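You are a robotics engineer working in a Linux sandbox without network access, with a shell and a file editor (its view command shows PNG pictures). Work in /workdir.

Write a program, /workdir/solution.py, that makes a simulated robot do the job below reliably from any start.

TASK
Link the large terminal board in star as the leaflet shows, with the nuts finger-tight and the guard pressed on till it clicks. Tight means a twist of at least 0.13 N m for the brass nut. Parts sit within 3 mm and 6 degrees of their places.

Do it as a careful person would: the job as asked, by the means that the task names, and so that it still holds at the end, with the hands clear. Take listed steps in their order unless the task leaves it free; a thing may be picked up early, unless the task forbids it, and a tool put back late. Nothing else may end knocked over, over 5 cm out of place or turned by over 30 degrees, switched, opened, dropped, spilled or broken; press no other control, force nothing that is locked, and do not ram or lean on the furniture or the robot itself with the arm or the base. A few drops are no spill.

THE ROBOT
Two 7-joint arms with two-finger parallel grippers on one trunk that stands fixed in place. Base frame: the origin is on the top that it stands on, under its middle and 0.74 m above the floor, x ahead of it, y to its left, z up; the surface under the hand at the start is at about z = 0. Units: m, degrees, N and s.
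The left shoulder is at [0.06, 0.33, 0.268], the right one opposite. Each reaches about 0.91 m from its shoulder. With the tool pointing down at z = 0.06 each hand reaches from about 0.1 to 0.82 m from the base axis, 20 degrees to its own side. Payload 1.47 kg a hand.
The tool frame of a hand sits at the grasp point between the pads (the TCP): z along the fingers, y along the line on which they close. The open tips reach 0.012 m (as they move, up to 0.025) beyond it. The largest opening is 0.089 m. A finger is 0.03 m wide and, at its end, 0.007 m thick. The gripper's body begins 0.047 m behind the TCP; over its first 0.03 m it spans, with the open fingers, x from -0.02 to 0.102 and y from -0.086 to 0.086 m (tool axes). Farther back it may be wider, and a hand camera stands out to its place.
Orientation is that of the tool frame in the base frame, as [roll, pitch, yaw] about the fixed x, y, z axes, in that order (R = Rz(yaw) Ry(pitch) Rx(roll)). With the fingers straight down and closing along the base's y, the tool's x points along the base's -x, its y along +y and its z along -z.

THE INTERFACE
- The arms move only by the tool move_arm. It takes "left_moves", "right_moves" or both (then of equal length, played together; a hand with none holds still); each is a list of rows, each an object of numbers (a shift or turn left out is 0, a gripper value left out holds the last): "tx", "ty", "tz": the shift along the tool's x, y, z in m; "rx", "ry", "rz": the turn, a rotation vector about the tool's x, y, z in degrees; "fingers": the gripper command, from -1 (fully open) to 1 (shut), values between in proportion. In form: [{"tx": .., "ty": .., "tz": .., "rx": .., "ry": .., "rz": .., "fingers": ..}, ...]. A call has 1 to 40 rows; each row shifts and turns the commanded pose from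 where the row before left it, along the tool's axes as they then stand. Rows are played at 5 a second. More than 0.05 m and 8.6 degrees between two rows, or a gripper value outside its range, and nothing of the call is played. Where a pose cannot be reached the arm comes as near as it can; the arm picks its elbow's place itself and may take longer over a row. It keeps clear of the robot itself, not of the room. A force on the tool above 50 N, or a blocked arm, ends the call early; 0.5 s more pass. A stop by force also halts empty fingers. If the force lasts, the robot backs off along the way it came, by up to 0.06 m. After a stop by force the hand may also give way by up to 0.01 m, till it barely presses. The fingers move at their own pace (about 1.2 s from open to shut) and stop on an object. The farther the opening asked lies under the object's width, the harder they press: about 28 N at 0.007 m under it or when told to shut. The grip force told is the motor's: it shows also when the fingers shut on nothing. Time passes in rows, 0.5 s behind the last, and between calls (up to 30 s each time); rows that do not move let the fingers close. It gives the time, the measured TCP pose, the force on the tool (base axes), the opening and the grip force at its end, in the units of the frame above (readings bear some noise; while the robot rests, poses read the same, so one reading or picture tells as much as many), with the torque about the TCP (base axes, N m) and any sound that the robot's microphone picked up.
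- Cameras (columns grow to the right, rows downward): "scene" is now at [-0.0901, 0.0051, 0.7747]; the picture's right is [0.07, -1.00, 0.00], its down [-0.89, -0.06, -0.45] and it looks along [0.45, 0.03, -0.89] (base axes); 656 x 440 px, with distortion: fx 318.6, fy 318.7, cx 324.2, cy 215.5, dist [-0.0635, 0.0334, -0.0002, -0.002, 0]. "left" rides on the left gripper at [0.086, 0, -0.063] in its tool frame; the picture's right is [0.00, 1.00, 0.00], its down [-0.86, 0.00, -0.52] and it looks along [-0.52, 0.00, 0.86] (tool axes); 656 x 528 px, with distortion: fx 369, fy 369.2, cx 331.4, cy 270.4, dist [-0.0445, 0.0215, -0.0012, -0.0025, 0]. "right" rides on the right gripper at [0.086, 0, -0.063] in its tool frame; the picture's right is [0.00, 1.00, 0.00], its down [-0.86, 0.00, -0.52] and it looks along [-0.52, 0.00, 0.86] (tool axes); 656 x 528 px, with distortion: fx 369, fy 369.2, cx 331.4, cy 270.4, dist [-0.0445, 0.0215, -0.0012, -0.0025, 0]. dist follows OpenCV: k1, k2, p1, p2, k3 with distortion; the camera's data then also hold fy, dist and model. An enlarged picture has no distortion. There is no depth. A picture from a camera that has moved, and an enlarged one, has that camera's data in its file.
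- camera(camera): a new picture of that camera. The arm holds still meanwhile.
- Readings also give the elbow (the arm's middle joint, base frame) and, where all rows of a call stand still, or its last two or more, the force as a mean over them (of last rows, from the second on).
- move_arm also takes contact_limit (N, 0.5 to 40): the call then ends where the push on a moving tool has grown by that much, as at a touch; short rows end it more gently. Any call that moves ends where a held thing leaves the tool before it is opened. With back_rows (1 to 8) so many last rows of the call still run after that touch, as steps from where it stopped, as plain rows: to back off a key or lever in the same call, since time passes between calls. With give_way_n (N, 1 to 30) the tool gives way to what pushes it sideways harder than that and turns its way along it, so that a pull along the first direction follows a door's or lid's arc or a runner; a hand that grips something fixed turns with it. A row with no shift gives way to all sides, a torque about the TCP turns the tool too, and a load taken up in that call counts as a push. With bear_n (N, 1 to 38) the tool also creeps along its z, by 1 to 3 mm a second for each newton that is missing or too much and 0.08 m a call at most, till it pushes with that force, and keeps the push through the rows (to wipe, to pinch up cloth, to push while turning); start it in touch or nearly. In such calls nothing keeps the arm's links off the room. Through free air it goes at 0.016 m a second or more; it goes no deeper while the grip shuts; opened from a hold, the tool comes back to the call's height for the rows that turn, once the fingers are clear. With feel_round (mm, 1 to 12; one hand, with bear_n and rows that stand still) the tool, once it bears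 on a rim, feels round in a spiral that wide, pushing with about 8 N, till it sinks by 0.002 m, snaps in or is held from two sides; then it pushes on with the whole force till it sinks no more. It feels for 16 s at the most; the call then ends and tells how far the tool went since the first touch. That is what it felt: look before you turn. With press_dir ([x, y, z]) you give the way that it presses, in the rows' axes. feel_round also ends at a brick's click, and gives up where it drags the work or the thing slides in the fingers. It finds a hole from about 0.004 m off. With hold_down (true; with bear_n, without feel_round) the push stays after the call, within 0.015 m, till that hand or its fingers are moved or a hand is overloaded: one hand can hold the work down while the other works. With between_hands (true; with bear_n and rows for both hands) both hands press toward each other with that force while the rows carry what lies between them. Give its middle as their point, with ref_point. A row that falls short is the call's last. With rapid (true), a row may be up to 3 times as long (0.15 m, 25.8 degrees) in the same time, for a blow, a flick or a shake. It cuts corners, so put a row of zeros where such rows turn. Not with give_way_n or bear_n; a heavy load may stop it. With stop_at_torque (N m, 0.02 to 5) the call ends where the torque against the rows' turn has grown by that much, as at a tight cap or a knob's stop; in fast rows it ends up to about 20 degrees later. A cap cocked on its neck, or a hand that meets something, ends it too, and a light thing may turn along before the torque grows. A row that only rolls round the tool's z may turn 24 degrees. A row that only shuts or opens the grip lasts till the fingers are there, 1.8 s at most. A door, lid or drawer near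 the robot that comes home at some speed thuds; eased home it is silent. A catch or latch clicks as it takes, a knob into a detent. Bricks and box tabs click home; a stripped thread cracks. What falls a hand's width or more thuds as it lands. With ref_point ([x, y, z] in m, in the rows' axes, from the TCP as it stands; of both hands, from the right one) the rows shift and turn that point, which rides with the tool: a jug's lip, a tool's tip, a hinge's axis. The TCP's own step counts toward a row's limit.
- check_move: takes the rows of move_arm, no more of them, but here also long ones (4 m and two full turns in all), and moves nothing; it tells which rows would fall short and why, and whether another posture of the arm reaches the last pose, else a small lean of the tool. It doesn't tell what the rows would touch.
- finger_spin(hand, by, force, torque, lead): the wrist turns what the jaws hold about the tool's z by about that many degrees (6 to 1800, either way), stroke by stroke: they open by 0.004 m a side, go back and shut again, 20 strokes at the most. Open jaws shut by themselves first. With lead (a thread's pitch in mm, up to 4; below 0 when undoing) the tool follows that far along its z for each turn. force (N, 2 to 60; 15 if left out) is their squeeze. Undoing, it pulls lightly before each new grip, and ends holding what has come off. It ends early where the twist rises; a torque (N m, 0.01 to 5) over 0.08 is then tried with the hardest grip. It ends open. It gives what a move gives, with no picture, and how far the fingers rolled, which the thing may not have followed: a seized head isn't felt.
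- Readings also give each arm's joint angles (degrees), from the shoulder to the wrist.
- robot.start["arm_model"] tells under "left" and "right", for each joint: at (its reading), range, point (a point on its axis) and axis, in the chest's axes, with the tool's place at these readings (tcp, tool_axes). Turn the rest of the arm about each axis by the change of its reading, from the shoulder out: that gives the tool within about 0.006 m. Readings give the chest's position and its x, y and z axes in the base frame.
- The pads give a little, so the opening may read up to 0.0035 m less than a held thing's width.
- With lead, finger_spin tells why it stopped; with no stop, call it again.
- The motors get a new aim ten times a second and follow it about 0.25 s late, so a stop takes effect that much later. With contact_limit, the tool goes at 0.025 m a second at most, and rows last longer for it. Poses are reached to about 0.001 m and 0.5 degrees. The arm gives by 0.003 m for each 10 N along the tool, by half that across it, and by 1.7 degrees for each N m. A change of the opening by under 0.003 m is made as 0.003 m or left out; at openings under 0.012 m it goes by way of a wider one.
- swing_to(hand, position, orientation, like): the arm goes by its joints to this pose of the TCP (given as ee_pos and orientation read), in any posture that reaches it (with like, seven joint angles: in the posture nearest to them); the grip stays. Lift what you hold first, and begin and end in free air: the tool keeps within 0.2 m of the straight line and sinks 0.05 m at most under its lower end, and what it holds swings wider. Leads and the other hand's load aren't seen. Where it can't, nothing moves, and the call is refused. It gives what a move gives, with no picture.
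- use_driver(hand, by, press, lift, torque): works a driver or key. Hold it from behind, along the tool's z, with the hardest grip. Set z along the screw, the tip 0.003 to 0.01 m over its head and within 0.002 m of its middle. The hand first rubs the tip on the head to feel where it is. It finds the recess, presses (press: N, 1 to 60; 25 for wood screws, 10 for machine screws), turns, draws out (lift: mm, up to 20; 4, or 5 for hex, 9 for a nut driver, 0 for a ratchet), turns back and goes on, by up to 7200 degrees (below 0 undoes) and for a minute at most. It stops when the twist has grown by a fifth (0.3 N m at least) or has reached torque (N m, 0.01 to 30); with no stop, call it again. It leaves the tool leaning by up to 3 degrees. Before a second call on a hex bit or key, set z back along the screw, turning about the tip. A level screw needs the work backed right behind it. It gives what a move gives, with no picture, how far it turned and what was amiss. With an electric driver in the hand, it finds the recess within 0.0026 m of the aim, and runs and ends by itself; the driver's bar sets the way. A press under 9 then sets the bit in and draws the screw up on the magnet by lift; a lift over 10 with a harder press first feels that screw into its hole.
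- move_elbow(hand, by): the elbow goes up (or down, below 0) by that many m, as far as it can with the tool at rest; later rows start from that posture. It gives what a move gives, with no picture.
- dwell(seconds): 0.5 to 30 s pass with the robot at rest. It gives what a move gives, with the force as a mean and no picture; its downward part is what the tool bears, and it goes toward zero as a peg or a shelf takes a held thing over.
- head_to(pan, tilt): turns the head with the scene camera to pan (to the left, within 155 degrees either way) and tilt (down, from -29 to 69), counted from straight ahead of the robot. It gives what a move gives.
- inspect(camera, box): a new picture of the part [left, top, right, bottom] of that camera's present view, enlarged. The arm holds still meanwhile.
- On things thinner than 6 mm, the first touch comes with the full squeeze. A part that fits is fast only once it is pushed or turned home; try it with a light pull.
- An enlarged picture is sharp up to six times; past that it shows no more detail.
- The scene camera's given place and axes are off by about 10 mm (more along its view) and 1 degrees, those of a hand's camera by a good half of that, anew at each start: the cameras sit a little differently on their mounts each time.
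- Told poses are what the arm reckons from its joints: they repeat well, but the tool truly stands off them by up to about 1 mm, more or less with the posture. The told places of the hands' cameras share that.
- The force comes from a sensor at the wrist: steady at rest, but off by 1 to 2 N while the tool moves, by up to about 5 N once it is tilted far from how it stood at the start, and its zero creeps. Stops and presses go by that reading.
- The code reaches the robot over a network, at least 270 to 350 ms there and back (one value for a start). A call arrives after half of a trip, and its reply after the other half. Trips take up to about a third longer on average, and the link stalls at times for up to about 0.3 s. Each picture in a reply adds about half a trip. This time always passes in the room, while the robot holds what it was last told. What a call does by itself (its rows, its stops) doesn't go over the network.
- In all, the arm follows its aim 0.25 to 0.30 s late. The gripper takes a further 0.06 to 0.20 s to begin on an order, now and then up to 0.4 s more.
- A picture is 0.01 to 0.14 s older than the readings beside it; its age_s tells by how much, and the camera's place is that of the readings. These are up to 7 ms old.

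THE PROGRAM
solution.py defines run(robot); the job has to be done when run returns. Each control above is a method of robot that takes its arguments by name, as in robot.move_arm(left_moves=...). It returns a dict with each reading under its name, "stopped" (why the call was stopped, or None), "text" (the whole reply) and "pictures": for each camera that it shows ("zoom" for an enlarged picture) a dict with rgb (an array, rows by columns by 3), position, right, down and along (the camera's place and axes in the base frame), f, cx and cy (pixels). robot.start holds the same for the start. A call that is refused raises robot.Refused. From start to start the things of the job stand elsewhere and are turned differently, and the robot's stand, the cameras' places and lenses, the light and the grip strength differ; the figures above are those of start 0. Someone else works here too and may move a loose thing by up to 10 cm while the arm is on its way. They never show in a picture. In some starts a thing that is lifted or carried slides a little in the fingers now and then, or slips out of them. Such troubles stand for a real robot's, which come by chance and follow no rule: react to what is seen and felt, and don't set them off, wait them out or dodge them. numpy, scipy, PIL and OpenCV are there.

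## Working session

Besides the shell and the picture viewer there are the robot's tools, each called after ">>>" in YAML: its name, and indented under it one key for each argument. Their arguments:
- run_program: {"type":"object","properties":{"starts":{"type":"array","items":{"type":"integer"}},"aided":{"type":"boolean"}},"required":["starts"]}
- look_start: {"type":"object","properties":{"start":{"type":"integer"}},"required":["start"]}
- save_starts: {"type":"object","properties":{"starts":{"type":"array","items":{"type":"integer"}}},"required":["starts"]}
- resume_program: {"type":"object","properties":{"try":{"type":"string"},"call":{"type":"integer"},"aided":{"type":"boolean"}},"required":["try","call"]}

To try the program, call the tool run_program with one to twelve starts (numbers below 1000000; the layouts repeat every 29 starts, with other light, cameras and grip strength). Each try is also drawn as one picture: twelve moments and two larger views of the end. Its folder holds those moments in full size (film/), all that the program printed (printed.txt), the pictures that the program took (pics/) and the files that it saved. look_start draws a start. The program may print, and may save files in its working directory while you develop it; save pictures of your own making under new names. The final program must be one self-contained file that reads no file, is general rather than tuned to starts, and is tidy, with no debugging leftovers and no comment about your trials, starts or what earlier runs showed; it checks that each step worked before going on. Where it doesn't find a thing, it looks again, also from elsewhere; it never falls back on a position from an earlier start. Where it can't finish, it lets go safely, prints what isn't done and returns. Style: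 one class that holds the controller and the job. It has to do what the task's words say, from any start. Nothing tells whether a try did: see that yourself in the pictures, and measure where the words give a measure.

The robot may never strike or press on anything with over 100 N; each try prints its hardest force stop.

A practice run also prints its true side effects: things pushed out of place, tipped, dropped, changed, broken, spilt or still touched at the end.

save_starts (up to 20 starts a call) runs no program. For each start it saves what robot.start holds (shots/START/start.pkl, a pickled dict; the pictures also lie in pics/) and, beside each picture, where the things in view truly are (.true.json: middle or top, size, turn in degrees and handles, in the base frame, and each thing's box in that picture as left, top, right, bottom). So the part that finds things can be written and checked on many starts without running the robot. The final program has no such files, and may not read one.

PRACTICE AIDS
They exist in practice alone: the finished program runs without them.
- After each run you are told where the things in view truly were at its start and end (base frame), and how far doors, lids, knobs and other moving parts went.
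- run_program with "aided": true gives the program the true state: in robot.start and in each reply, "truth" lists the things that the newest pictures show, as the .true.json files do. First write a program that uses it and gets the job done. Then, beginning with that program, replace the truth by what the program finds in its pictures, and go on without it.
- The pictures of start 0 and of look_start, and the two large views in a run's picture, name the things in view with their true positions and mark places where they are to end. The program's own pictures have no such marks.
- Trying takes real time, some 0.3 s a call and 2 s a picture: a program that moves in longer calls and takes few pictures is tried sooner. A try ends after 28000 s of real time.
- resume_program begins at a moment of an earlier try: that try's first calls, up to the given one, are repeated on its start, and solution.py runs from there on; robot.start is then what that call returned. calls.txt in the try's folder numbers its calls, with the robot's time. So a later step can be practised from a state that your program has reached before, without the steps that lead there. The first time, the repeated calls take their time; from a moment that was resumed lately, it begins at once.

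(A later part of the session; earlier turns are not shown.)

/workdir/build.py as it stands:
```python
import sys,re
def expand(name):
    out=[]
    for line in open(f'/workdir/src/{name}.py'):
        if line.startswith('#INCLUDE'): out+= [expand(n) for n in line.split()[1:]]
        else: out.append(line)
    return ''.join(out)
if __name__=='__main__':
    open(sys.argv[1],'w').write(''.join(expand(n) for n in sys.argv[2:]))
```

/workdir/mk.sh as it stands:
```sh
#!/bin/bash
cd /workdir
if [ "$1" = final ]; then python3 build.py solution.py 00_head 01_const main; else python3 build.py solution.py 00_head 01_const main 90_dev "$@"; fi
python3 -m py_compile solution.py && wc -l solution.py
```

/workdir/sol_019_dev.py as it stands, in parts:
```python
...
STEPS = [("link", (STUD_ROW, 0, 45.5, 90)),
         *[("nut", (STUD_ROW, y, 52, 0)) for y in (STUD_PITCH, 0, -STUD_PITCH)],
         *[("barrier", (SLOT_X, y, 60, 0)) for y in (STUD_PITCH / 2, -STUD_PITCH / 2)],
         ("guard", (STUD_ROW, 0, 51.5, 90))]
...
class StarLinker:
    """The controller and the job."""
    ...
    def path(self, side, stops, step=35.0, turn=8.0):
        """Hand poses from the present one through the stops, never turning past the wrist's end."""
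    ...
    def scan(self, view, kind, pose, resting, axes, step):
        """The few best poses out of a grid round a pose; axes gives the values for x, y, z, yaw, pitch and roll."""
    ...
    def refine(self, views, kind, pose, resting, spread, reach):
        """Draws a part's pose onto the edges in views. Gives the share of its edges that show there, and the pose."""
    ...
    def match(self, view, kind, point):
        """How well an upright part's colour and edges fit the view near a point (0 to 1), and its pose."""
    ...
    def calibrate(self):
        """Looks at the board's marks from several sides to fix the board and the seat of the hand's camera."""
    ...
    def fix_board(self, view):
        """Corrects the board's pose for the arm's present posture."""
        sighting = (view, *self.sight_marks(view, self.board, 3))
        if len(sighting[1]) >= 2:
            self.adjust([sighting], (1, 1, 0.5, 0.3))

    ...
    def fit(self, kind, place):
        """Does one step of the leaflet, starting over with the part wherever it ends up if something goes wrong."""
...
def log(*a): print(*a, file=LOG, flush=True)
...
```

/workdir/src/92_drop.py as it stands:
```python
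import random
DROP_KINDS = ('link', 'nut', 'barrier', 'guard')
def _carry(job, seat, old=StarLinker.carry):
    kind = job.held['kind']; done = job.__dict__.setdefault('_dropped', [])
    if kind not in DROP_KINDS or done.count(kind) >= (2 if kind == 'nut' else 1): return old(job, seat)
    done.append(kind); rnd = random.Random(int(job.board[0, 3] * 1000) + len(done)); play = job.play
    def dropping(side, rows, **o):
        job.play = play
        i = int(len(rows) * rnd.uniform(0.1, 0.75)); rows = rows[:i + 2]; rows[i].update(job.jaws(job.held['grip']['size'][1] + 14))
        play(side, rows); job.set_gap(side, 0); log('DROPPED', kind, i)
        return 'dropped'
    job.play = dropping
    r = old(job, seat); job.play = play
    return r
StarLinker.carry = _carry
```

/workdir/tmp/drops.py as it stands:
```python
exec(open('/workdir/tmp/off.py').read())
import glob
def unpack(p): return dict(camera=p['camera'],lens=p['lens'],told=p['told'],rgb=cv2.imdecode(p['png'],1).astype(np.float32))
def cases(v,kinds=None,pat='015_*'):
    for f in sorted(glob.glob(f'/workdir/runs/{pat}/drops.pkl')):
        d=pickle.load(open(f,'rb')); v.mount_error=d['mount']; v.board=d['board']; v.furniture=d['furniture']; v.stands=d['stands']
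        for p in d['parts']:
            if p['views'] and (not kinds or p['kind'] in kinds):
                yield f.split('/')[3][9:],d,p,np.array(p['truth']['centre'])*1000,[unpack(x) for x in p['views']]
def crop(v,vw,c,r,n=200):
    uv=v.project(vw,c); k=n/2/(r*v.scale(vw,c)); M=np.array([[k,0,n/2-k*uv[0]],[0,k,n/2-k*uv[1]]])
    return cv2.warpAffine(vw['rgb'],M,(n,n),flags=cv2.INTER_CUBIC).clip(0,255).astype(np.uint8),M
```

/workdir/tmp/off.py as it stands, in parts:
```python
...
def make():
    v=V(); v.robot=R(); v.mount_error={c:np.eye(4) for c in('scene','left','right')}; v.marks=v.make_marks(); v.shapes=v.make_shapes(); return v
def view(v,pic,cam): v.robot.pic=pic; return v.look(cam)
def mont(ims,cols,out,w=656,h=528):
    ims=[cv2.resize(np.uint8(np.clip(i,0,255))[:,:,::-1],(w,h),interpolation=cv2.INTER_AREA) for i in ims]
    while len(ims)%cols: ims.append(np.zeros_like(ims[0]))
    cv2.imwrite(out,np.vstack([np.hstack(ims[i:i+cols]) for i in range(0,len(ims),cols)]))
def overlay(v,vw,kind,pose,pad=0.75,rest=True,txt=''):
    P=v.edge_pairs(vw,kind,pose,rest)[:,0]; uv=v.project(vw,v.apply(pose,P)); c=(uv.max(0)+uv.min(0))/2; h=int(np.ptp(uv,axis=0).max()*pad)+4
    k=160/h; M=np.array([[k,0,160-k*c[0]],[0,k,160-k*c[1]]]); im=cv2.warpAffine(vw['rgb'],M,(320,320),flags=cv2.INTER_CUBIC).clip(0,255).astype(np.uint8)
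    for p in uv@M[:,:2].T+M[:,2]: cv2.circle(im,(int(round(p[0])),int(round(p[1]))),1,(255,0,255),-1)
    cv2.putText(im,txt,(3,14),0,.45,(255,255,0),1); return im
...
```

View /workdir/runs/019_start123/film.png

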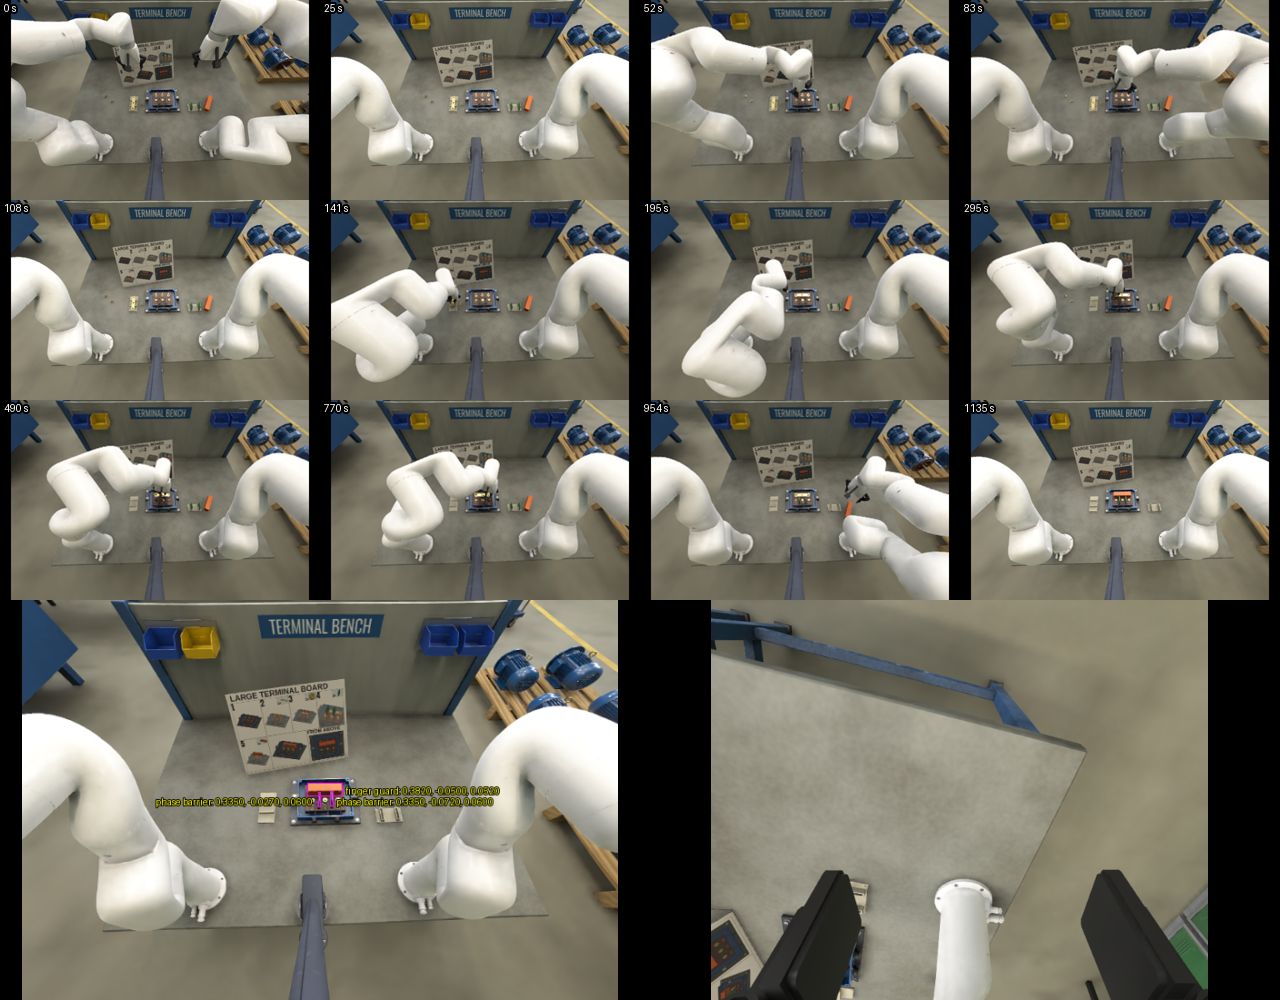

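```bash
cd /workdir && for r in runs/019_*; do grep -n -B7 -A1 -E "^< (take [a-z]+ = False|carry = None)" $r/log.txt | sed -E 's/ +/ /g' | cut -c1-230 | sed "s/^/${r: -3} /" ; done | grep -v "check: no" | head -90
```

```text
116 183-< plan_grasp nut = left cost 1 gap 29 grip 0 [292.3 427.9 27. 171.9 0. 0. ] (0.3s)
116 184- #131 t560 move_arm l [1] [292.5 428. 102. 171.9 0.3 -0.1] F [-0.3 -0.1 -0.1] g29.2 
116 185- #132 t563 move_arm l [3] {'contact_limit': 8} [292.2 427.7 46.9 171.9 -0.2 -0. ] F [-0.1 -0.1 -0.3] g29.2 
116 186- #133 t565 move_arm l [4] {'contact_limit': 8} [292.5 427.9 26.8 171.9 0.2 -0.1] F [-0.3 0. -0.2] g29.2 
116 187- #134 t566 move_arm l [1] [292.5 427.9 26.9 171.9 0.3 -0.1] F [ 0.1 0.1 -0.3] g6.8 
116 188- #135 t568 move_arm l [1] [292.5 427.9 26.8 171.9 0.3 -0.1] F [-0.2 0. -0.1] g28.8 
116 189- #136 t569 move_arm l [3] [292.4 428. 102.8 171.9 0.1 -0.2] F [ 0. 0.1 -0.1] g28.8 
116 190:< take nut = False (0.0s)
116 191-> study nut [292.3 427.9 5. ]
116 --
116 308- #227 t888 move_arm r [4] {'contact_limit': 8} [ 295.1 -257.2 63.3 -179.6 0.3 -0.2] F [ 0. 0.5 -0.2] g16.0 
116 309- #228 t889 move_arm r [1] [ 295.2 -257. 63.4 -179.6 0.3 -0.2] F [-0.1 0.1 0. ] g4.0 
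116 310- #229 t891 move_arm r [3] {'contact_limit': 20} [ 294.8 -257.3 85.2 -179.5 0.4 -0.2] F [ 0.1 0.6 -0.1] g4.4 
116 311-< take barrier = True (0.0s)
116 312-< pick = None (2.0s)
116 313-> carry [-25. -22.5 60. 0. 0. 0. ]
116 314- #231 t893 move_arm r [11] [ 295.6 -257. 106.7 -179.6 0.4 -0.2] F [-0.3 0.4 -0.2] g0.0 ['stopped in row 1 (right hand): the held thing left the tool; the commanded pose is now the measured one']
116 315:< carry = None (0.0s)
116 316-> pick barrier [-25. -22.5 60. 0. 0. 0. ]
117 64- #58 t129 move_arm l [4] {'contact_limit': 8} [339.5 210.5 33.8 179.7 0.3 0.2] F [ 0. -0.3 0.2] g34.0 
117 65- #59 t131 move_arm l [1] [339.7 210.4 34. 179.7 0.4 0.2] F [ 0.1 -0.3 0. ] g22.0 
117 66- #60 t133 move_arm l [3] {'contact_limit': 20} [339.3 210. 55.7 179.7 0.4 0.2] F [-0.1 0.2 -0.4] g22.0 
117 67-< take link = True (0.0s)
117 68-< pick = None (3.4s)
117 69-> carry [22.5 0. 50.5 90. 0. 0. ]
117 70- #63 t135 move_arm l [22] [340.1 210.1 110.7 159.3 0.4 -0.1] F [-0.2 0. 0.4] g12.0 ['stopped in row 5 (left hand): the held thing left the tool; the commanded pose is now the measured one']
117 71:< carry = None (0.0s)
117 72-> pick link [22.5 0. 50.5 90. 0. 0. ]
117 --
117 131-< plan_grasp nut = left cost 1 gap 29 grip 0 [487.8 150.1 27. 129. 0. 0. ] (2.2s)
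117 132- #116 t226 move_arm l [1] [486.9 149.6 101.4 128.7 -0.4 -0.2] F [ 0. -0.3 0.4] g28.8 
117 133- #117 t229 move_arm l [3] {'contact_limit': 8} [487.9 149.8 47.2 129.3 0. 0.2] F [-0.2 -0.6 0.1] g28.8 
117 134- #118 t231 move_arm l [4] {'contact_limit': 8} [488.2 149.7 27. 128.7 0. 0.1] F [-0.1 -0.2 0. ] g28.8 
117 135- #119 t232 move_arm l [1] [488.2 149.9 27.3 128.8 0.1 0.1] F [0.2 0. 0.3] g6.0 
117 136- #120 t234 move_arm l [1] [488.2 149.9 27.3 128.8 0.1 0.1] F [-0.1 -0.3 0.2] g29.2 
117 137- #121 t235 move_arm l [3] [486.6 150.6 101.7 129.2 0.3 0. ] F [-0.2 -0.4 0.1] g29.2 
117 138:< take nut = False (0.0s)
117 139-> study nut [487.8 150.1 5. ]
123 322-< match guard = [0.68, [ 321.5 -385.4 15.5 153.3 0. 0. ]] err [-0.5 0.6 -0.5] yaw 0.3 tilt 0 (0.2s)
123 323-< settle guard = [0.68, [ 321.5 -385.4 15.5 153.3 0. 0. ]] err [-0.5 0.6 -0.5] yaw 0.3 tilt 0 (0.1s)
123 324-< plan_grasp guard = right cost 1 gap 43 grip 0 [ 321.5 -385.4 38.5 153.3 0. 0. ] (0.2s)
123 325- #221 t918 move_arm r [1] [ 321.4 -385.1 113.3 153.1 -0.1 -0. ] F [ 0.3 0.7 -0.6] g43.2 
123 326- #222 t921 move_arm r [3] {'contact_limit': 8} [ 321.9 -385.7 58.8 153.6 0.3 -0.2] F [ 0.2 0.6 -0.7] g43.2 
123 327- #223 t923 move_arm r [4] {'contact_limit': 8} [ 321.3 -385.8 54.6 153.1 -0.1 0.1] F [-0.2 0.5 0.2] g43.2 ["stopped in row 3 (right hand): the force on the tool changed by as much as was asked; the commanded pose now lies on t
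123 328- #224 t924 move_arm r [2] [ 320.9 -384.7 113.3 153.1 0.1 0. ] F [ 0.2 0.3 -1.1] g43.2 
123 329:< take guard = False (0.0s)
123 330-> study guard [ 321.5 -385.4 15.5]
124 65- #58 t133 move_arm l [4] {'contact_limit': 8} [ 339.9 162.2 34. -179.8 0.2 0.2] F [-0.3 0. 0.2] g34.4 
124 66- #59 t134 move_arm l [1] [ 339.9 162.2 34.1 -179.8 0.2 0.2] F [-0.2 -0.1 0.1] g22.0 
124 67- #60 t136 move_arm l [3] {'contact_limit': 20} [ 339.6 161.3 56.7 -179.8 0.2 0.2] F [-0.3 -0.2 -0.7] g22.0 
124 68-< take link = True (0.0s)
124 69-< pick = None (4.4s)
124 70-> carry [22.5 0. 50.5 90. 0. 0. ]
124 71- #63 t142 move_arm l [22] [380.8 -33.8 109.9 90.2 0. 0.3] F [-0.1 -0.1 -0.4] g12.3 ['stopped in row 21 (left hand): the held thing left the tool; the commanded pose is now the measured one']
124 72:< carry = None (0.1s)
124 73-> pick link [22.5 0. 50.5 90. 0. 0. ]
124 --
124 352- #252 t931 move_arm r [1] [ 225.6 -274.7 116.9 -174.9 -15.3 0.3] F [ 0. 0. -0.2] g44.8 
124 353- #253 t934 move_arm r [3] {'contact_limit': 8} [ 225. -274.5 61.1 -174.8 -14.8 -0.1] F [ 0. 0. -0.2] g42.8 
124 354- #254 t937 move_arm r [4] {'contact_limit': 8} [ 225.4 -275.4 41.6 -174.7 -14.8 -0.2] F [ 0.2 -0.2 0.1] g42.8 
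124 355- #255 t938 move_arm r [1] [ 225.3 -275.3 41.6 -174.7 -14.7 -0.2] F [ 0.1 -0.1 0.4] g30.4 
124 356- #256 t941 move_arm r [3] {'contact_limit': 20} [ 245. -264.3 63.9 -174.7 -15. -0.2] F [-0.2 -0.2 -0.2] g20.7 ['stopped in row 3 (right hand): the held thing left the tool; the commanded pose is now the measured one']
124 357- #257 t942 move_arm r [1] [ 245.1 -264.3 63.8 -174.7 -15.1 -0.2] F [-0.1 -0.2 -0.3] g42.8 
124 358- #258 t944 move_arm r [2] [ 224.9 -274.4 116.5 -174.7 -14.8 -0.3] F [ 0.2 -0.2 0. ] g42.8 
124 359:< take guard = False (0.0s)
124 360-> study guard [ 177. -279. 15.5]
125 139-< plan_grasp nut = left cost 2 gap 29 grip 0 [ 294.1 277. 27. -145.1 0. 0. ] (1.5s)
125 140- #104 t369 move_arm l [1] [ 294.8 276.6 101.2 -145.2 0. 0.3] F [0.4 0.1 0.3] g28.7 
125 141- #105 t372 move_arm l [3] {'contact_limit': 8} [ 293.4 277.2 47.1 -145.2 0.2 -0.2] F [0.3 0.3 0.4] g28.7 
125 142- #106 t374 move_arm l [4] {'contact_limit': 8} [ 293.9 277.4 27.2 -144.9 -0.4 -0.2] F [0.4 0.3 0.2] g28.7 
125 143- #107 t375 move_arm l [1] [ 293.8 277.4 27.2 -144.9 -0.3 -0.2] F [0.4 0.3 0.3] g7.6 
125 144- #108 t377 move_arm l [1] [ 293.8 277.4 27.2 -144.9 -0.3 -0.2] F [0.4 0.3 0.3] g29.7 
125 145- #109 t378 move_arm l [3] [ 294.2 276.7 102.2 -144.9 0.2 0.2] F [0.2 0.2 0.2] g29.7 
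125 146:< take nut = False (0.0s)
125 147-> study nut [294.1 277. 5. ]
143 309- #213 t854 move_arm r [1] [ 250.5 -308.7 141.5 179.9 -15.3 0. ] F [-0.1 0.2 -0.4] g18.3 
143 310- #214 t857 move_arm r [3] {'contact_limit': 8} [ 249.4 -309.5 86.1 179.9 -14.9 0.1] F [ 0. -0.1 -0.1] g15.6 
143 311- #215 t859 move_arm r [4] {'contact_limit': 8} [ 249.7 -309.4 65.4 179.9 -14.9 0.1] F [0.2 0. 0. ] g15.6 
143 312- #216 t860 move_arm r [1] [ 249.6 -309.3 65.4 179.9 -14.9 0. ] F [ 0.3 0.5 -0.1] g3.9 
143 313- #217 t862 move_arm r [3] {'contact_limit': 20} [ 249.5 -309.2 87.5 179.9 -14.9 0.1] F [ 0.1 0.1 -0.1] g0.0 ['stopped in row 3 (right hand): the held thing left the tool; the commanded pose is now the measured one']
143 314- #218 t864 move_arm r [1] [ 249.6 -309.2 87.4 179.9 -14.9 0.1] F [0.1 0.1 0. ] g16.0 
143 315- #219 t865 move_arm r [2] [ 249.5 -309.4 140.9 179.9 -14.6 0.1] F [ 0.2 0. -0.1] g16.0 
143 316:< take barrier = False (0.0s)
143 317-> study barrier [ 243.1 -309.4 30. ]
```

```bash
cd /workdir && for r in runs/019_*; do echo $r $(grep -A40 "^> fit link" $r/log.txt | grep -c camera) $(grep -E "^< seen_at (link|guard)" $r/log.txt | sed -E 's/ +/ /g' | cut -c10-90); done; grep -h "heard" runs/019_*/log.txt | sed -E "s/.*heard: //" | sed -E 's/[0-9.]+/N/g' | sort | uniq -c; grep -n -A16 "^> press_home guard" runs/019_start120/log.txt | sed -E 's/ +/ /g' | cut -c1-330
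```

```text
runs/019_start116 10 link = [-0.3 0.2 1.6 0.3 1.1 0.3] q 0.68 (0.1s) guard = [-0.6 -0.1 3. 0.2 1.5 -0.3] q 0.76 (0.1s)
runs/019_start117 10 link = [-0.9 0. 1.6 0. 0.6 0.1] q 0.68 (0.2s) guard = [ 0.5 -0.2 1.8 0.1 -0.1 -0.7] q 0.76 (0.1s)
runs/019_start118 14 link = [ 0.1 0. 2. -0. 1.2 0.2] q 0.59 (0.2s) guard = [-0.2 0. 2.3 -0.4 0.6 -0.3] q 0.72 (0.2s)
runs/019_start120 10 link = [-1.3 -0.1 3.1 0.2 2. 0.5] q 0.62 (0.2s) guard = [ 0.3 0.3 1.8 0.2 -0.5 0.6] q 0.77 (0.1s)
runs/019_start121 11 link = [-0.1 -0.6 2.3 0.1 1.5 0. ] q 0.53 (0.2s) guard = [ 0.4 0.1 1.8 0.5 -0.8 0.8] q 0.72 (0.1s)
runs/019_start122 13 link = [ 0. -0.3 2.1 0.1 1.1 0.4] q 0.56 (0.2s) guard = [-0.2 0.1 3.2 0.1 1. 0.2] q 0.77 (0.1s)
runs/019_start123 10 link = [-0.1 0.1 2.1 0.4 1.1 0.7] q 0.57 (0.1s) guard = [ 0.3 0. 1.8 -0.1 -1. -0.3] q 0.79 (0.1s)
runs/019_start124 11 link = [0.2 0.1 0.5 0.1 0.3 0.3] q 0.51 (0.2s) guard = [ 0.1 -0.1 1.6 -0. -0.5 -0. ] q 0.74 (0.2s)
runs/019_start125 10 link = [-0.5 -0.6 1.2 -0.1 1.1 0. ] q 0.66 (0.2s) guard = [-0.1 -0.1 3.2 0.1 0.2 0.2] q 0.81 (0.1s)
runs/019_start129 15 link = [-0.5 0.2 0.1 -0. -0.3 -0.3] q 0.63 (0.2s) guard = [ 0.4 -0. 2.2 0.3 -0.6 -0.8] q 0.77 (0.2s)
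runs/019_start143 13 link = [ 0.1 0.2 1.9 -0.2 1.3 0.7] q 0.69 (0.1s) guard = [ 0.9 0.4 2.8 -0.3 -0.2 1.4] q 0.68 (0.1s)
runs/019_start144 10 link = [-0.8 -0.5 1.7 -0.2 0.8 1.3] q 0.61 (0.2s) guard = [-0.1 0.1 0.7 -0.3 -0.5 0.4] q 0.73 (0.1s)
     12 snap']
344:> press_home guard [22.5 0. 51.5 90. 0. 0. ] [30, 36]
345- #233 t911 move_arm r [2] [381.3 -98.8 126.4 -90. -0.2 0.2] F [ 0.2 -0.5 0.3] g39.6 
346- #234 t913 move_arm r [1] [382.2 -99.2 126.2 -90.2 0. -0.4] F [ 0.1 -0.3 0.5] g0.0 
347- #235 t915 move_arm r [2] {'contact_limit': 8} [381.5 -98.5 100.1 -90.2 0.2 0.1] F [ 0.1 -0.3 0.7] g0.0 
348- #236 t916 move_arm r [3] {'contact_limit': 3} [381.9 -98.7 92.5 -90.2 -0.2 0. ] F [ 0.1 -0.1 0.8] g0.0 ["stopped in row 3 (right hand): the force on the tool changed by as much as was asked; the commanded pose now lies on the row's line, as far along as the tool got"]
349- #237 t919 move_arm r [10] {'bear_n': 30} [382.1 -98.8 90.8 -90.1 -0.4 -0. ] F [-10.8 -10.3 29.8] g0.0 ['heard: snap']
350- #238 t920 move_arm r [1] [381.7 -99.1 94.8 -90.2 -0.3 0.1] F [ 0.2 -0.3 0.5] g0.0 
351- #239 t922 move_arm r [2] {'contact_limit': 8} [381.5 -99.1 95.1 -89.7 0.2 0.2] F [ 0.3 -0.3 0.4] g0.0 
352- #240 t923 move_arm r [3] {'contact_limit': 3} [381.7 -98.5 91.6 -90.2 -0.1 -0.5] F [ 0. -0.4 1.5] g0.0 ["stopped in row 3 (right hand): the force on the tool changed by as much as was asked; the commanded pose now lies on the row's line, as far along as the tool got"]
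353-< press_home = True (0.0s)
354- #241 t924 move_arm r [2] [380.7 -98.8 149.9 -90.3 0. -0.1] F [ 0.2 -0.1 0.5] g0.0 
355- #242 t927 move_arm r [1] [380.9 -98.7 149.9 -90.3 0. -0.2] F [0. 0. 0.3] g88.4 
356- #243 camera {'camera': 'right'}
357-< fix_board = None board [359.2 -98.6 0.1 -0.1 0. 0. ] mount [7.2 0.3 1.3 0.3 0.3 0.1] (0.0s)
358-< seen_at guard = [ 0.3 0.3 1.8 0.2 -0.5 0.6] q 0.77 (0.1s)
359-< fit = None [('guard', [0.382, -0.1, 0.052], 90.0, 0)] (2.8s)
360- #244 t934 move_arm r [31] [ 127.3 -601.2 360.4 104. 0.1 -0.2] F [ 0.2 -0.5 0.5] g88.4 
```

```bash
cd /workdir && cat tmp/studies.py; sed -n 1,200p runs/019_start121/log.txt | grep -n -A22 "^> insert" | head -40 | sed -E 's/ +/ /g' | cut -c1-200; ls runs/019_start121/pics | head -80 | tr '\n' ' '; cat runs/019_start121/pics/0[0-9][0-9]_left.json | head -30
```

```text
exec(open('/workdir/tmp/drops.py').read())
import re,json,os
def load(f,cam):
    j=json.load(open(f[:-4]+'.json')); j['rgb']=cv2.imread(f)[:,:,::-1]; return j
def nums(s): return np.array([float(x) for x in s.split()])
def studies(v,pat,kinds=None):
    for run in sorted(glob.glob(f'/workdir/runs/{pat}')):
        L=open(run+'/log.txt').read().split('\n'); pics=sorted(glob.glob(run+'/pics/*.png'),key=lambda f:int(os.path.basename(f).split('_')[0]))[3:]
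        k=0; cur=None; sides=iter(('left','right'))
        for n,l in enumerate(L):
            m=re.match(r'< calibrate.*board \[(.*?)\] mount \[(.*?)\]',l)
            if m: v.board=v.pose(*nums(m[1])); v.mount_error[next(sides)]=v.pose(*nums(m[2]))
            m=re.match(r"  #\d+ (camera|inspect) \{'camera': '(\w+)'",l)
            if m:
                if cur is not None: cur[m[1]].append((pics[k],m[2]))
                k+=1
            m=re.match(r'> study (\w+) \[(.*?)\]',l)
            if m: cur=dict(kind=m[1],point=nums(m[2]),camera=[],inspect=[],name=f'{run[-7:]}:{n}')
            if l.startswith('< study') and cur:
                m=re.match(r'< study = \[(.*?)\] err \[(.*?)\] yaw (\S+) tilt (\S+)',l)
                cur['pose']=v.pose(*nums(m[1])) if m else None; cur['err']=nums(m[2]) if m else None; cur['tilt']=float(m[4]) if m else None
                if not kinds or cur['kind'] in kinds:
                    cur['get']=lambda key,a=0,b=9,cur=cur:[view(v,load(f,c),c) for f,c in cur[key][a:b]]
                    yield cur
                cur=None
75:> insert [22.5 0. 50.5 90. 0. 0. ]
76- #68 camera {'camera': 'left'}
77-< fix_board = None board [360.7 0.1 0.3 0.3 0. 0. ] mount [-2.6 -5.5 -6.5 0.4 0.2 0.3] (0.0s)
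78-< check_hold = None moved [ 0. 0. 0. -0. 0. 0.] err [ 0. 0.6 -0.3] yaw 0.3 tilt 0 (1.3s)
79- #69 t152 move_arm l [2] {'contact_limit': 8} [383.6 0.9 85.4 90.3 -0.1 -0. ] F [ 0.5 -0.2 -0.1] g21.8 
80- #70 t153 move_arm l [4] {'contact_limit': 4} [382.4 -0.4 76.5 90.3 -0.6 -0.1] F [ 0.2 -0.3 -0.3] g21.8 ["stopped in row 4 (left hand): the force on the tool changed by as much as was asked; the co
81- #71 t172 move_arm l [10] {'bear_n': 14, 'feel_round': 3} [383.2 0.4 61.4 90.1 -0.7 0.4] F [-10.9 -3.6 9.5] g21.8 ['the left tool went since the first touch: [0.0003, 0.0008, -0.0005]']
82-< insert = True (1.4s)
83- #72 t173 move_arm l [1] [383. 0.6 61.3 90.1 -0.7 0.4] F [ 0.1 -0.1 0.3] g31.1 
84- #73 t175 move_arm l [3] [387.1 4.7 147.5 90.6 -1.1 -0.2] F [ 0.2 0.1 -0.1] g31.1 
85- #74 t177 move_arm l [1] [387.6 5. 147.5 90.6 -1.2 -0.2] F [ 0. -0.2 0.4] g88.8 
86- #75 camera {'camera': 'left'}
87-< fix_board = None board [360.3 -0.1 0.2 0.3 0. 0. ] mount [-2.6 -5.5 -6.5 0.4 0.2 0.3] (0.0s)
88-< seen_at link = [-0.1 -0.6 2.3 0.1 1.5 0. ] q 0.53 (0.2s)
89-< fit = None [('link', [0.383, 0.0, 0.046], -90.0, 0)] (5.4s)
90-> fit nut [22.5 45. 52. 0. 0. 0. ]
91-> pick nut [22.5 45. 61. 0. 0. 0. ]
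92-< plan_grasp nut = left cost 2 gap 29 grip 0 [183.3 107.2 27. 93.2 0. 0. ] (2.4s)
93- #77 t183 move_arm l [10] [202.7 108.6 102.7 93.2 -0.1 0.5] F [0.2 0.2 0.2] g88.8 
94- #78 camera {'camera': 'left'}
95- #79 inspect {'camera': 'left', 'box': [318, 220, 427, 308]}
96-< match nut = [0.89, [185.9 108.9 5. 31.9 0. 0. ]] err [ 0.9 -0.1 0. ] yaw -0.1 tilt 0 (0.1s)
97-< settle nut = [0.89, [185.9 108.9 5. 31.9 0. 0. ]] err [ 0.9 -0.1 0. ] yaw -0.1 tilt 0 (0.1s)
--
110:> insert [ 22.5 45. 61. 120. 0. 0. ]
111- #89 camera {'camera': 'left'}
112-< fix_board = None board [360.5 0.1 0.1 0.3 0. 0. ] mount [-2.6 -5.5 -6.5 0.4 0.2 0.3] (0.0s)
113- #90 inspect {'camera': 'left', 'box': [266, 317, 412, 434]}
114-< check_hold = None moved [ 0. 0. 0. 0. 0. -0.] err [ 0.4 0.2 -0.1] yaw 0.3 tilt 1 (1.3s)
115- #91 t206 move_arm l [2] {'contact_limit': 8} [381.8 45.4 95.2 120.2 0. 0.1] F [-0.3 0.1 0.3] g16.6 
116- #92 t208 move_arm l [3] {'contact_limit': 4} [382.4 45.1 83.4 120.2 0.1 -0.3] F [-0.6 -0.2 1.1] g16.6 ["stopped in row 3 (left hand): the force on the tool changed by as much as was asked; the co
117-< insert = True (1.3s)
118- #93 t209 move_arm l [1] [383.4 44.9 83.2 120.2 0.1 -0.2] F [0. 0. 0.7] g26.3 
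119-> screw_home [22.5 45. 52. 0. 0. 0. ] [ 22.5 45. 61. 120. 0. 0. ]
120- #94 t210 move_arm l [2] {'contact_limit': 8} [383.4 44.9 83.3 120.2 0.1 -0.2] F [ 0.2 -0.1 0.5] g26.3 
121- #95 t212 move_arm l [2] {'contact_limit': 5} [382.7 46.2 84.1 120.7 -0.2 0.2] F [ 0.1 -0.2 0.3] g26.3 
122- #96 t275 finger_spin l [1080.0] {'lead': 1.5, 'torque': 0.2} [381.9 45.5 80. -60.9 0.1 0.7] F [ 0.1 -0.2 0.3] g26.3 ['fingers rolled: 1080.0', 'strokes: 7']
123- #97 t334 finger_spin l [1080.0] {'lead': 1.5, 'torque': 0.2} [382.1 44.7 76.7 -61.9 -0.2 1.5] F [0.1 0.1 0.6] g26.3 ['fingers rolled: 900.0', 'strokes: 6']
124- #98 t368 finger_spin l [1080.0] {'lead': 1.5, 'torque': 0.2} [382.3 44.7 76.3 103.3 -0.3 -1. ] F [-0.1 0.2 0.3] g26.3 ['fingers rolled: 182.0', 'strokes: 4', 'stopped: the twist at the wrist rose
125-< spin_nut = [2162.00, True] (0.2s)
000_left.json 000_left.png 000_right.json 000_right.png 000_scene.json 000_scene.png 008_scene.json 008_scene.png 015_left.json 015_left.png 019_left.json 019_left.png 023_left.json 023_left.png 026_left.json 026_left.png 038_right.json 038_right.png 042_right.json 042_right.png 046_right.json 046_right.png 049_right.json 049_right.png 055_scene.json 055_scene.png 056_zoom.json 056_zoom.png 057_zoom.json 057_zoom.png 058_zoom.json 058_zoom.png 059_zoom.json 059_zoom.png 060_zoom.json 060_zoom.png 061_zoom.json 061_zoom.png 062_zoom.json 062_zoom.png 069_left.json 069_left.png 070_zoom.json 070_zoom.png 073_left.json 073_left.png 087_left.json 087_left.png 095_left.json 095_left.png 099_left.json 099_left.png 100_zoom.json 100_zoom.png 111_left.json 111_left.png 112_zoom.json 112_zoom.png 127_left.json 127_left.png 128_zoom.json 128_zoom.png 131_left.json 131_left.png 132_zoom.json 132_zoom.png 143_left.json 143_left.png 144_zoom.json 144_zoom.png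 158_left.json 158_left.png 159_zoom.json 159_zoom.png 162_left.json 162_left.png 163_zoom.json 163_zoom.png 173_left.json 173_left.png {"position": [0.3379, 0.1864, 0.3487], "right": [-0.001, 1.0, -0.0002], "down": [0.8561, 0.0009, 0.5167], "along": [0.5167, 0.0004, -0.8561], "f": 369.0, "cx": 331.4, "cy": 270.4, "fy": 369.2, "dist": [-0.0445, 0.0215, -0.0012, -0.0025, 0], "model": "radial", "age_s": 0.041}{"position": [0.27, -0.0442, 0.229], "right": [-0.512, 0.859, -0.0031], "down": [0.7349, 0.4399, 0.5162], "along": [0.4448, 0.2619, -0.8564], "f": 369.0, "cx": 331.4, "cy": 270.4, "fy": 369.2, "dist": [-0.0445, 0.0215, -0.0012, -0.0025, 0], "model": "radial", "age_s": 0.028}{"position": [0.4012, -0.0647, 0.2286], "right": [-0.7579, -0.6523, 0.0035], "down": [-0.5569, 0.6498, 0.5175], "along": [-0.3399, 0.3903, -0.8557], "f": 369.0, "cx": 331.4, "cy": 270.4, "fy": 369.2, "dist": [-0.0445, 0.0215, -0.0012, -0.0025, 0], "model": "radial", "age_s": 0.041}{"position": [0.3998, 0.0658, 0.2292], "right": [0.7715, -0.6361, -0.0019], "down": [-0.5446, -0.6621, 0.5148], "along": [-0.3288, -0.3961, -0.8573], "f": 369.0, "cx": 331.4, "cy": 270.4, "fy": 369.2, "dist": [-0.0445, 0.0215, -0.0012, -0.0025, 0], "model": "radial", "age_s": 0.054}{"position": [0.4046, 0.0271, 0.1882], "right": [-0.1381, -0.9904, -0.0042], "down": [-0.849, 0.1163, 0.5155], "along": [-0.5101, 0.0747, -0.8569], "f": 369.0, "cx": 331.4, "cy": 270.4, "fy": 369.2, "dist": [-0.0445, 0.0215, -0.0012, -0.0025, 0], "model": "radial", "age_s": 0.051}{"position": [0.3504, -0.0713, 0.3447], "right": [-0.8086, -0.5884, 0.0041], "down": [-0.5014, 0.6926, 0.5186], "along": [-0.3079, 0.4172, -0.855], "f": 369.0, "cx": 331.4, "cy": 270.4, "fy": 369.2, "dist": [-0.0445, 0.0215, -0.0012, -0.0025, 0], "model": "radial", "age_s":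 0.04}{"position": [0.4272, 0.19, 0.1723], "right": [0.0038, -1.0, 0.006], "down": [-0.8589, -0.0002, 0.5122], "along": [-0.5121, -0.0071, -0.8588], "f": 369.0, "cx": 331.4, "cy": 270.4, "fy": 369.2, "dist": [-0.0445, 0.0215, -0.0012, -0.0025, 0], "model": "radial", "age_s": 0.051}{"position": [0.382, -0.0867, 0.1578], "right": [-1.0, -0.0064, -0.0012], "down": [-0.0061, 0.8554, 0.5179], "along": [-0.0023, 0.5179, -0.8554], "f": 369.0, "cx": 331.4, "cy": 270.4, "fy": 369.2, "dist": [-0.0445, 0.0215, -0.0012, -0.0025, 0], "model": "radial", "age_s": 0.043}{"position": [0.3889, -0.0826, 0.2094], "right": [-0.9999, -0.0114, -0.0026], "down": [-0.011, 0.8452, 0.5343], "along": [-0.004, 0.5343, -0.8453], "f": 369.0, "cx": 331.4, "cy": 270.4, "fy": 369.2, "dist": [-0.0445, 0.0215, -0.0012, -0.0025, 0], "model": "radial", "age_s": 0.034}{"position": [0.2086, 0.0222, 0.1665], "right": [-0.9984, -0.0566, 0.0079], "down": [-0.0443, 0.8547, 0.5172], "along": [-0.0361, 0.5161, -0.8559], "f": 369.0, "cx": 331.4, "cy": 270.4, "fy": 369.2, "dist": [-0.0445, 0.0215, -0.0012, -0.0025, 0], "model": "radial", "age_s": 0.054}
```

```bash
cd /workdir && cat > tmp/seen.py <<'EOF'
exec(open('/workdir/tmp/off.py').read())
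import re,json,os,glob
def load(f):
    j=json.load(open(f[:-4]+'.json')); j['rgb']=cv2.imread(f)[:,:,::-1]; return j
def nums(s): return np.array([float(x) for x in s.split()])
def seens(v,pat):
    """yield (name, kind, step index, view) for every seen_at, and calibration views"""
    for run in sorted(glob.glob(f'/workdir/runs/{pat}')):
        L=open(run+'/log.txt').read().split('\n'); pics=sorted(glob.glob(run+'/pics/*.png'),key=lambda f:int(os.path.basename(f).split('_')[0]))[3:]
        k=0; sides=iter(('left','right')); cal=[]; step=-1
        for n,l in enumerate(L):
            m=re.match(r'< calibrate.*board \[(.*?)\] mount \[(.*?)\]',l)
            if m:
                v.board=v.pose(*nums(m[1])); s=next(sides); v.mount_error[s]=v.pose(*nums(m[2]))
                for f,c in cal:
                    if c==s: yield run[-3:],'empty',-1,view(v,load(f),c)
            m=re.match(r'< fix_board.*board \[(.*?)\]',l)
            if m: v.board=v.pose(*nums(m[1]))
            m=re.match(r"  #\d+ (camera|inspect) \{'camera': '(\w+)'",l)
            if m: last=(pics[k],m[2]); cal.append(last); k+=1
            if l.startswith('> fit'): step+=1
            m=re.match(r'< seen_at (\w+)',l)
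            if m: yield run[-3:],m[1],step,view(v,load(last[0]),last[1])
def check(v,vw,kind,place):
    pose=v.board@place
    axes = ([0], [0], np.arange(-3, 18, 0.5), range(0, 60, 5) if kind == "nut" else [0], [0], [0])
    return max((v.refine([vw], kind, start, True, (0.5, 0.5, 2, 3, 1, 1), 0.5) for start in v.scan(vw, kind, pose, True, axes, 0.5)), key=lambda fit: fit[0])
if __name__=='__main__':
    v=make(); ims=[]; E={}
    for name,kind,step,vw in seens(v,'019_*'):
        if kind=='empty':
            for k,i in (('link',0),('barrier',4),('guard',6),('nut',1)):
                s,p=check(v,vw,k,v.pose(*STEPS[i][1])); E.setdefault('no '+k,[]).append(s)
        else:
            place=v.pose(*STEPS[step][1]); s,p=check(v,vw,kind,place); E.setdefault(kind,[]).append(s)
            if kind=='link': ims.append(overlay(v,vw,kind,p,0.6,txt=f'{name} {s:.2f}'))
    for k,a in E.items(): print(k,len(a),np.percentile(a,[0,10,50,90,100]))
    mont(ims,4,'/tmp/m.png',400,400)
EOF
python3 tmp/seen.py
```

```text
no link 96 [0.23 0.31 0.37 0.42 0.46]
no barrier 96 [0.24 0.28 0.44 0.56 0.68]
no guard 96 [0.16 0.24 0.29 0.48 0.54]
no nut 96 [0.25 0.3  0.36 0.42 0.57]
link 12 [0.64 0.65 0.68 0.7  0.71]
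nut 36 [0.77 0.78 0.9  0.95 0.97]
barrier 24 [0.67 0.68 0.88 0.93 0.96]
guard 12 [0.68 0.73 0.76 0.79 0.81]
```

View /tmp/m.png

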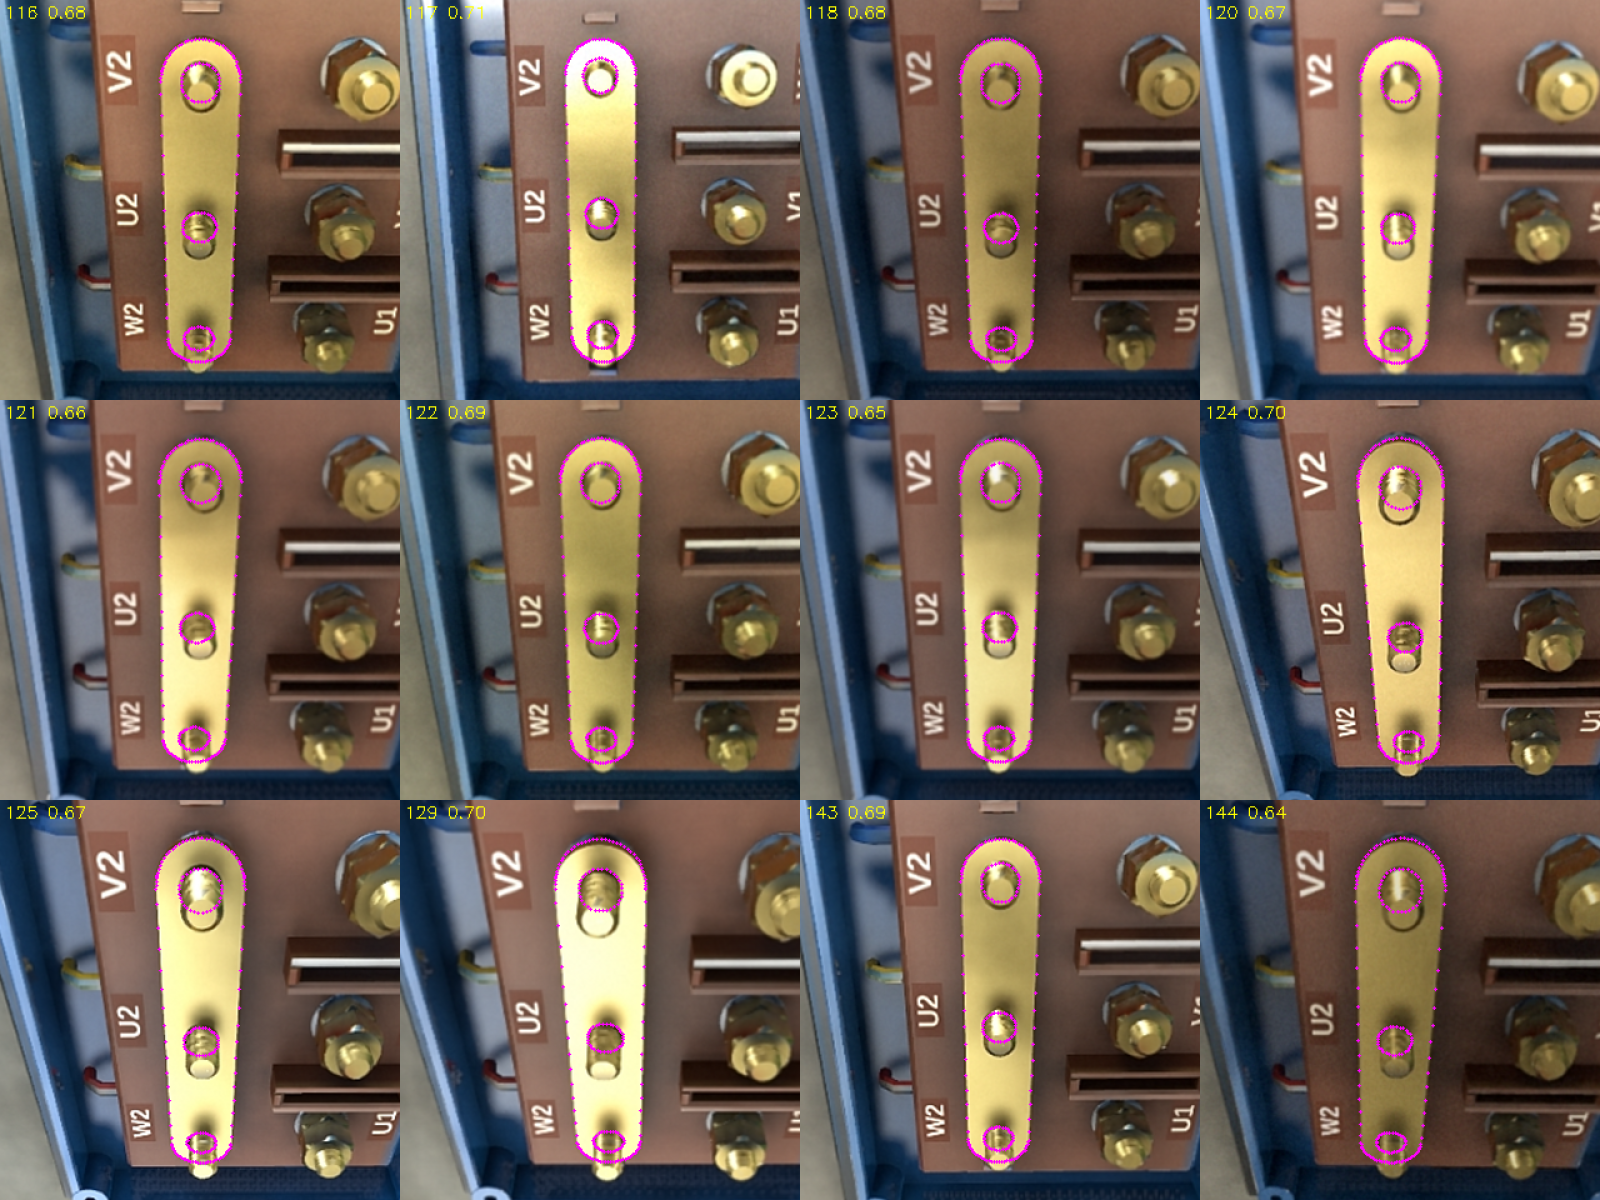

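```bash
cd /workdir && cat >> src/92_drop.py <<'EOF'
def _fit2(job, kind, place, old=StarLinker.fit):
    try: old(job, kind, place)
    except RuntimeError as e:
        print('FAILED', kind, e); log('< FAILED', kind, e); job.astray.pop(kind, None); job.held = None; job.fitted.append((kind, place))
        if kind == 'nut': job._dropped += ['nut'] * 2
StarLinker.fit = _fit2
def _astray(job, kind, old=StarLinker.find_astray):
    job._studies = 0; return old(job, kind)
def _study(job, kind, point, old=StarLinker.study):
    job._studies += 1
    if job._studies > 6: raise RuntimeError('dev: search cut short')
    return old(job, kind, point)
StarLinker.find_astray = _astray; StarLinker.study = _study
EOF
./mk.sh 91_quick 92_drop
```

```text
1488 solution.py
```

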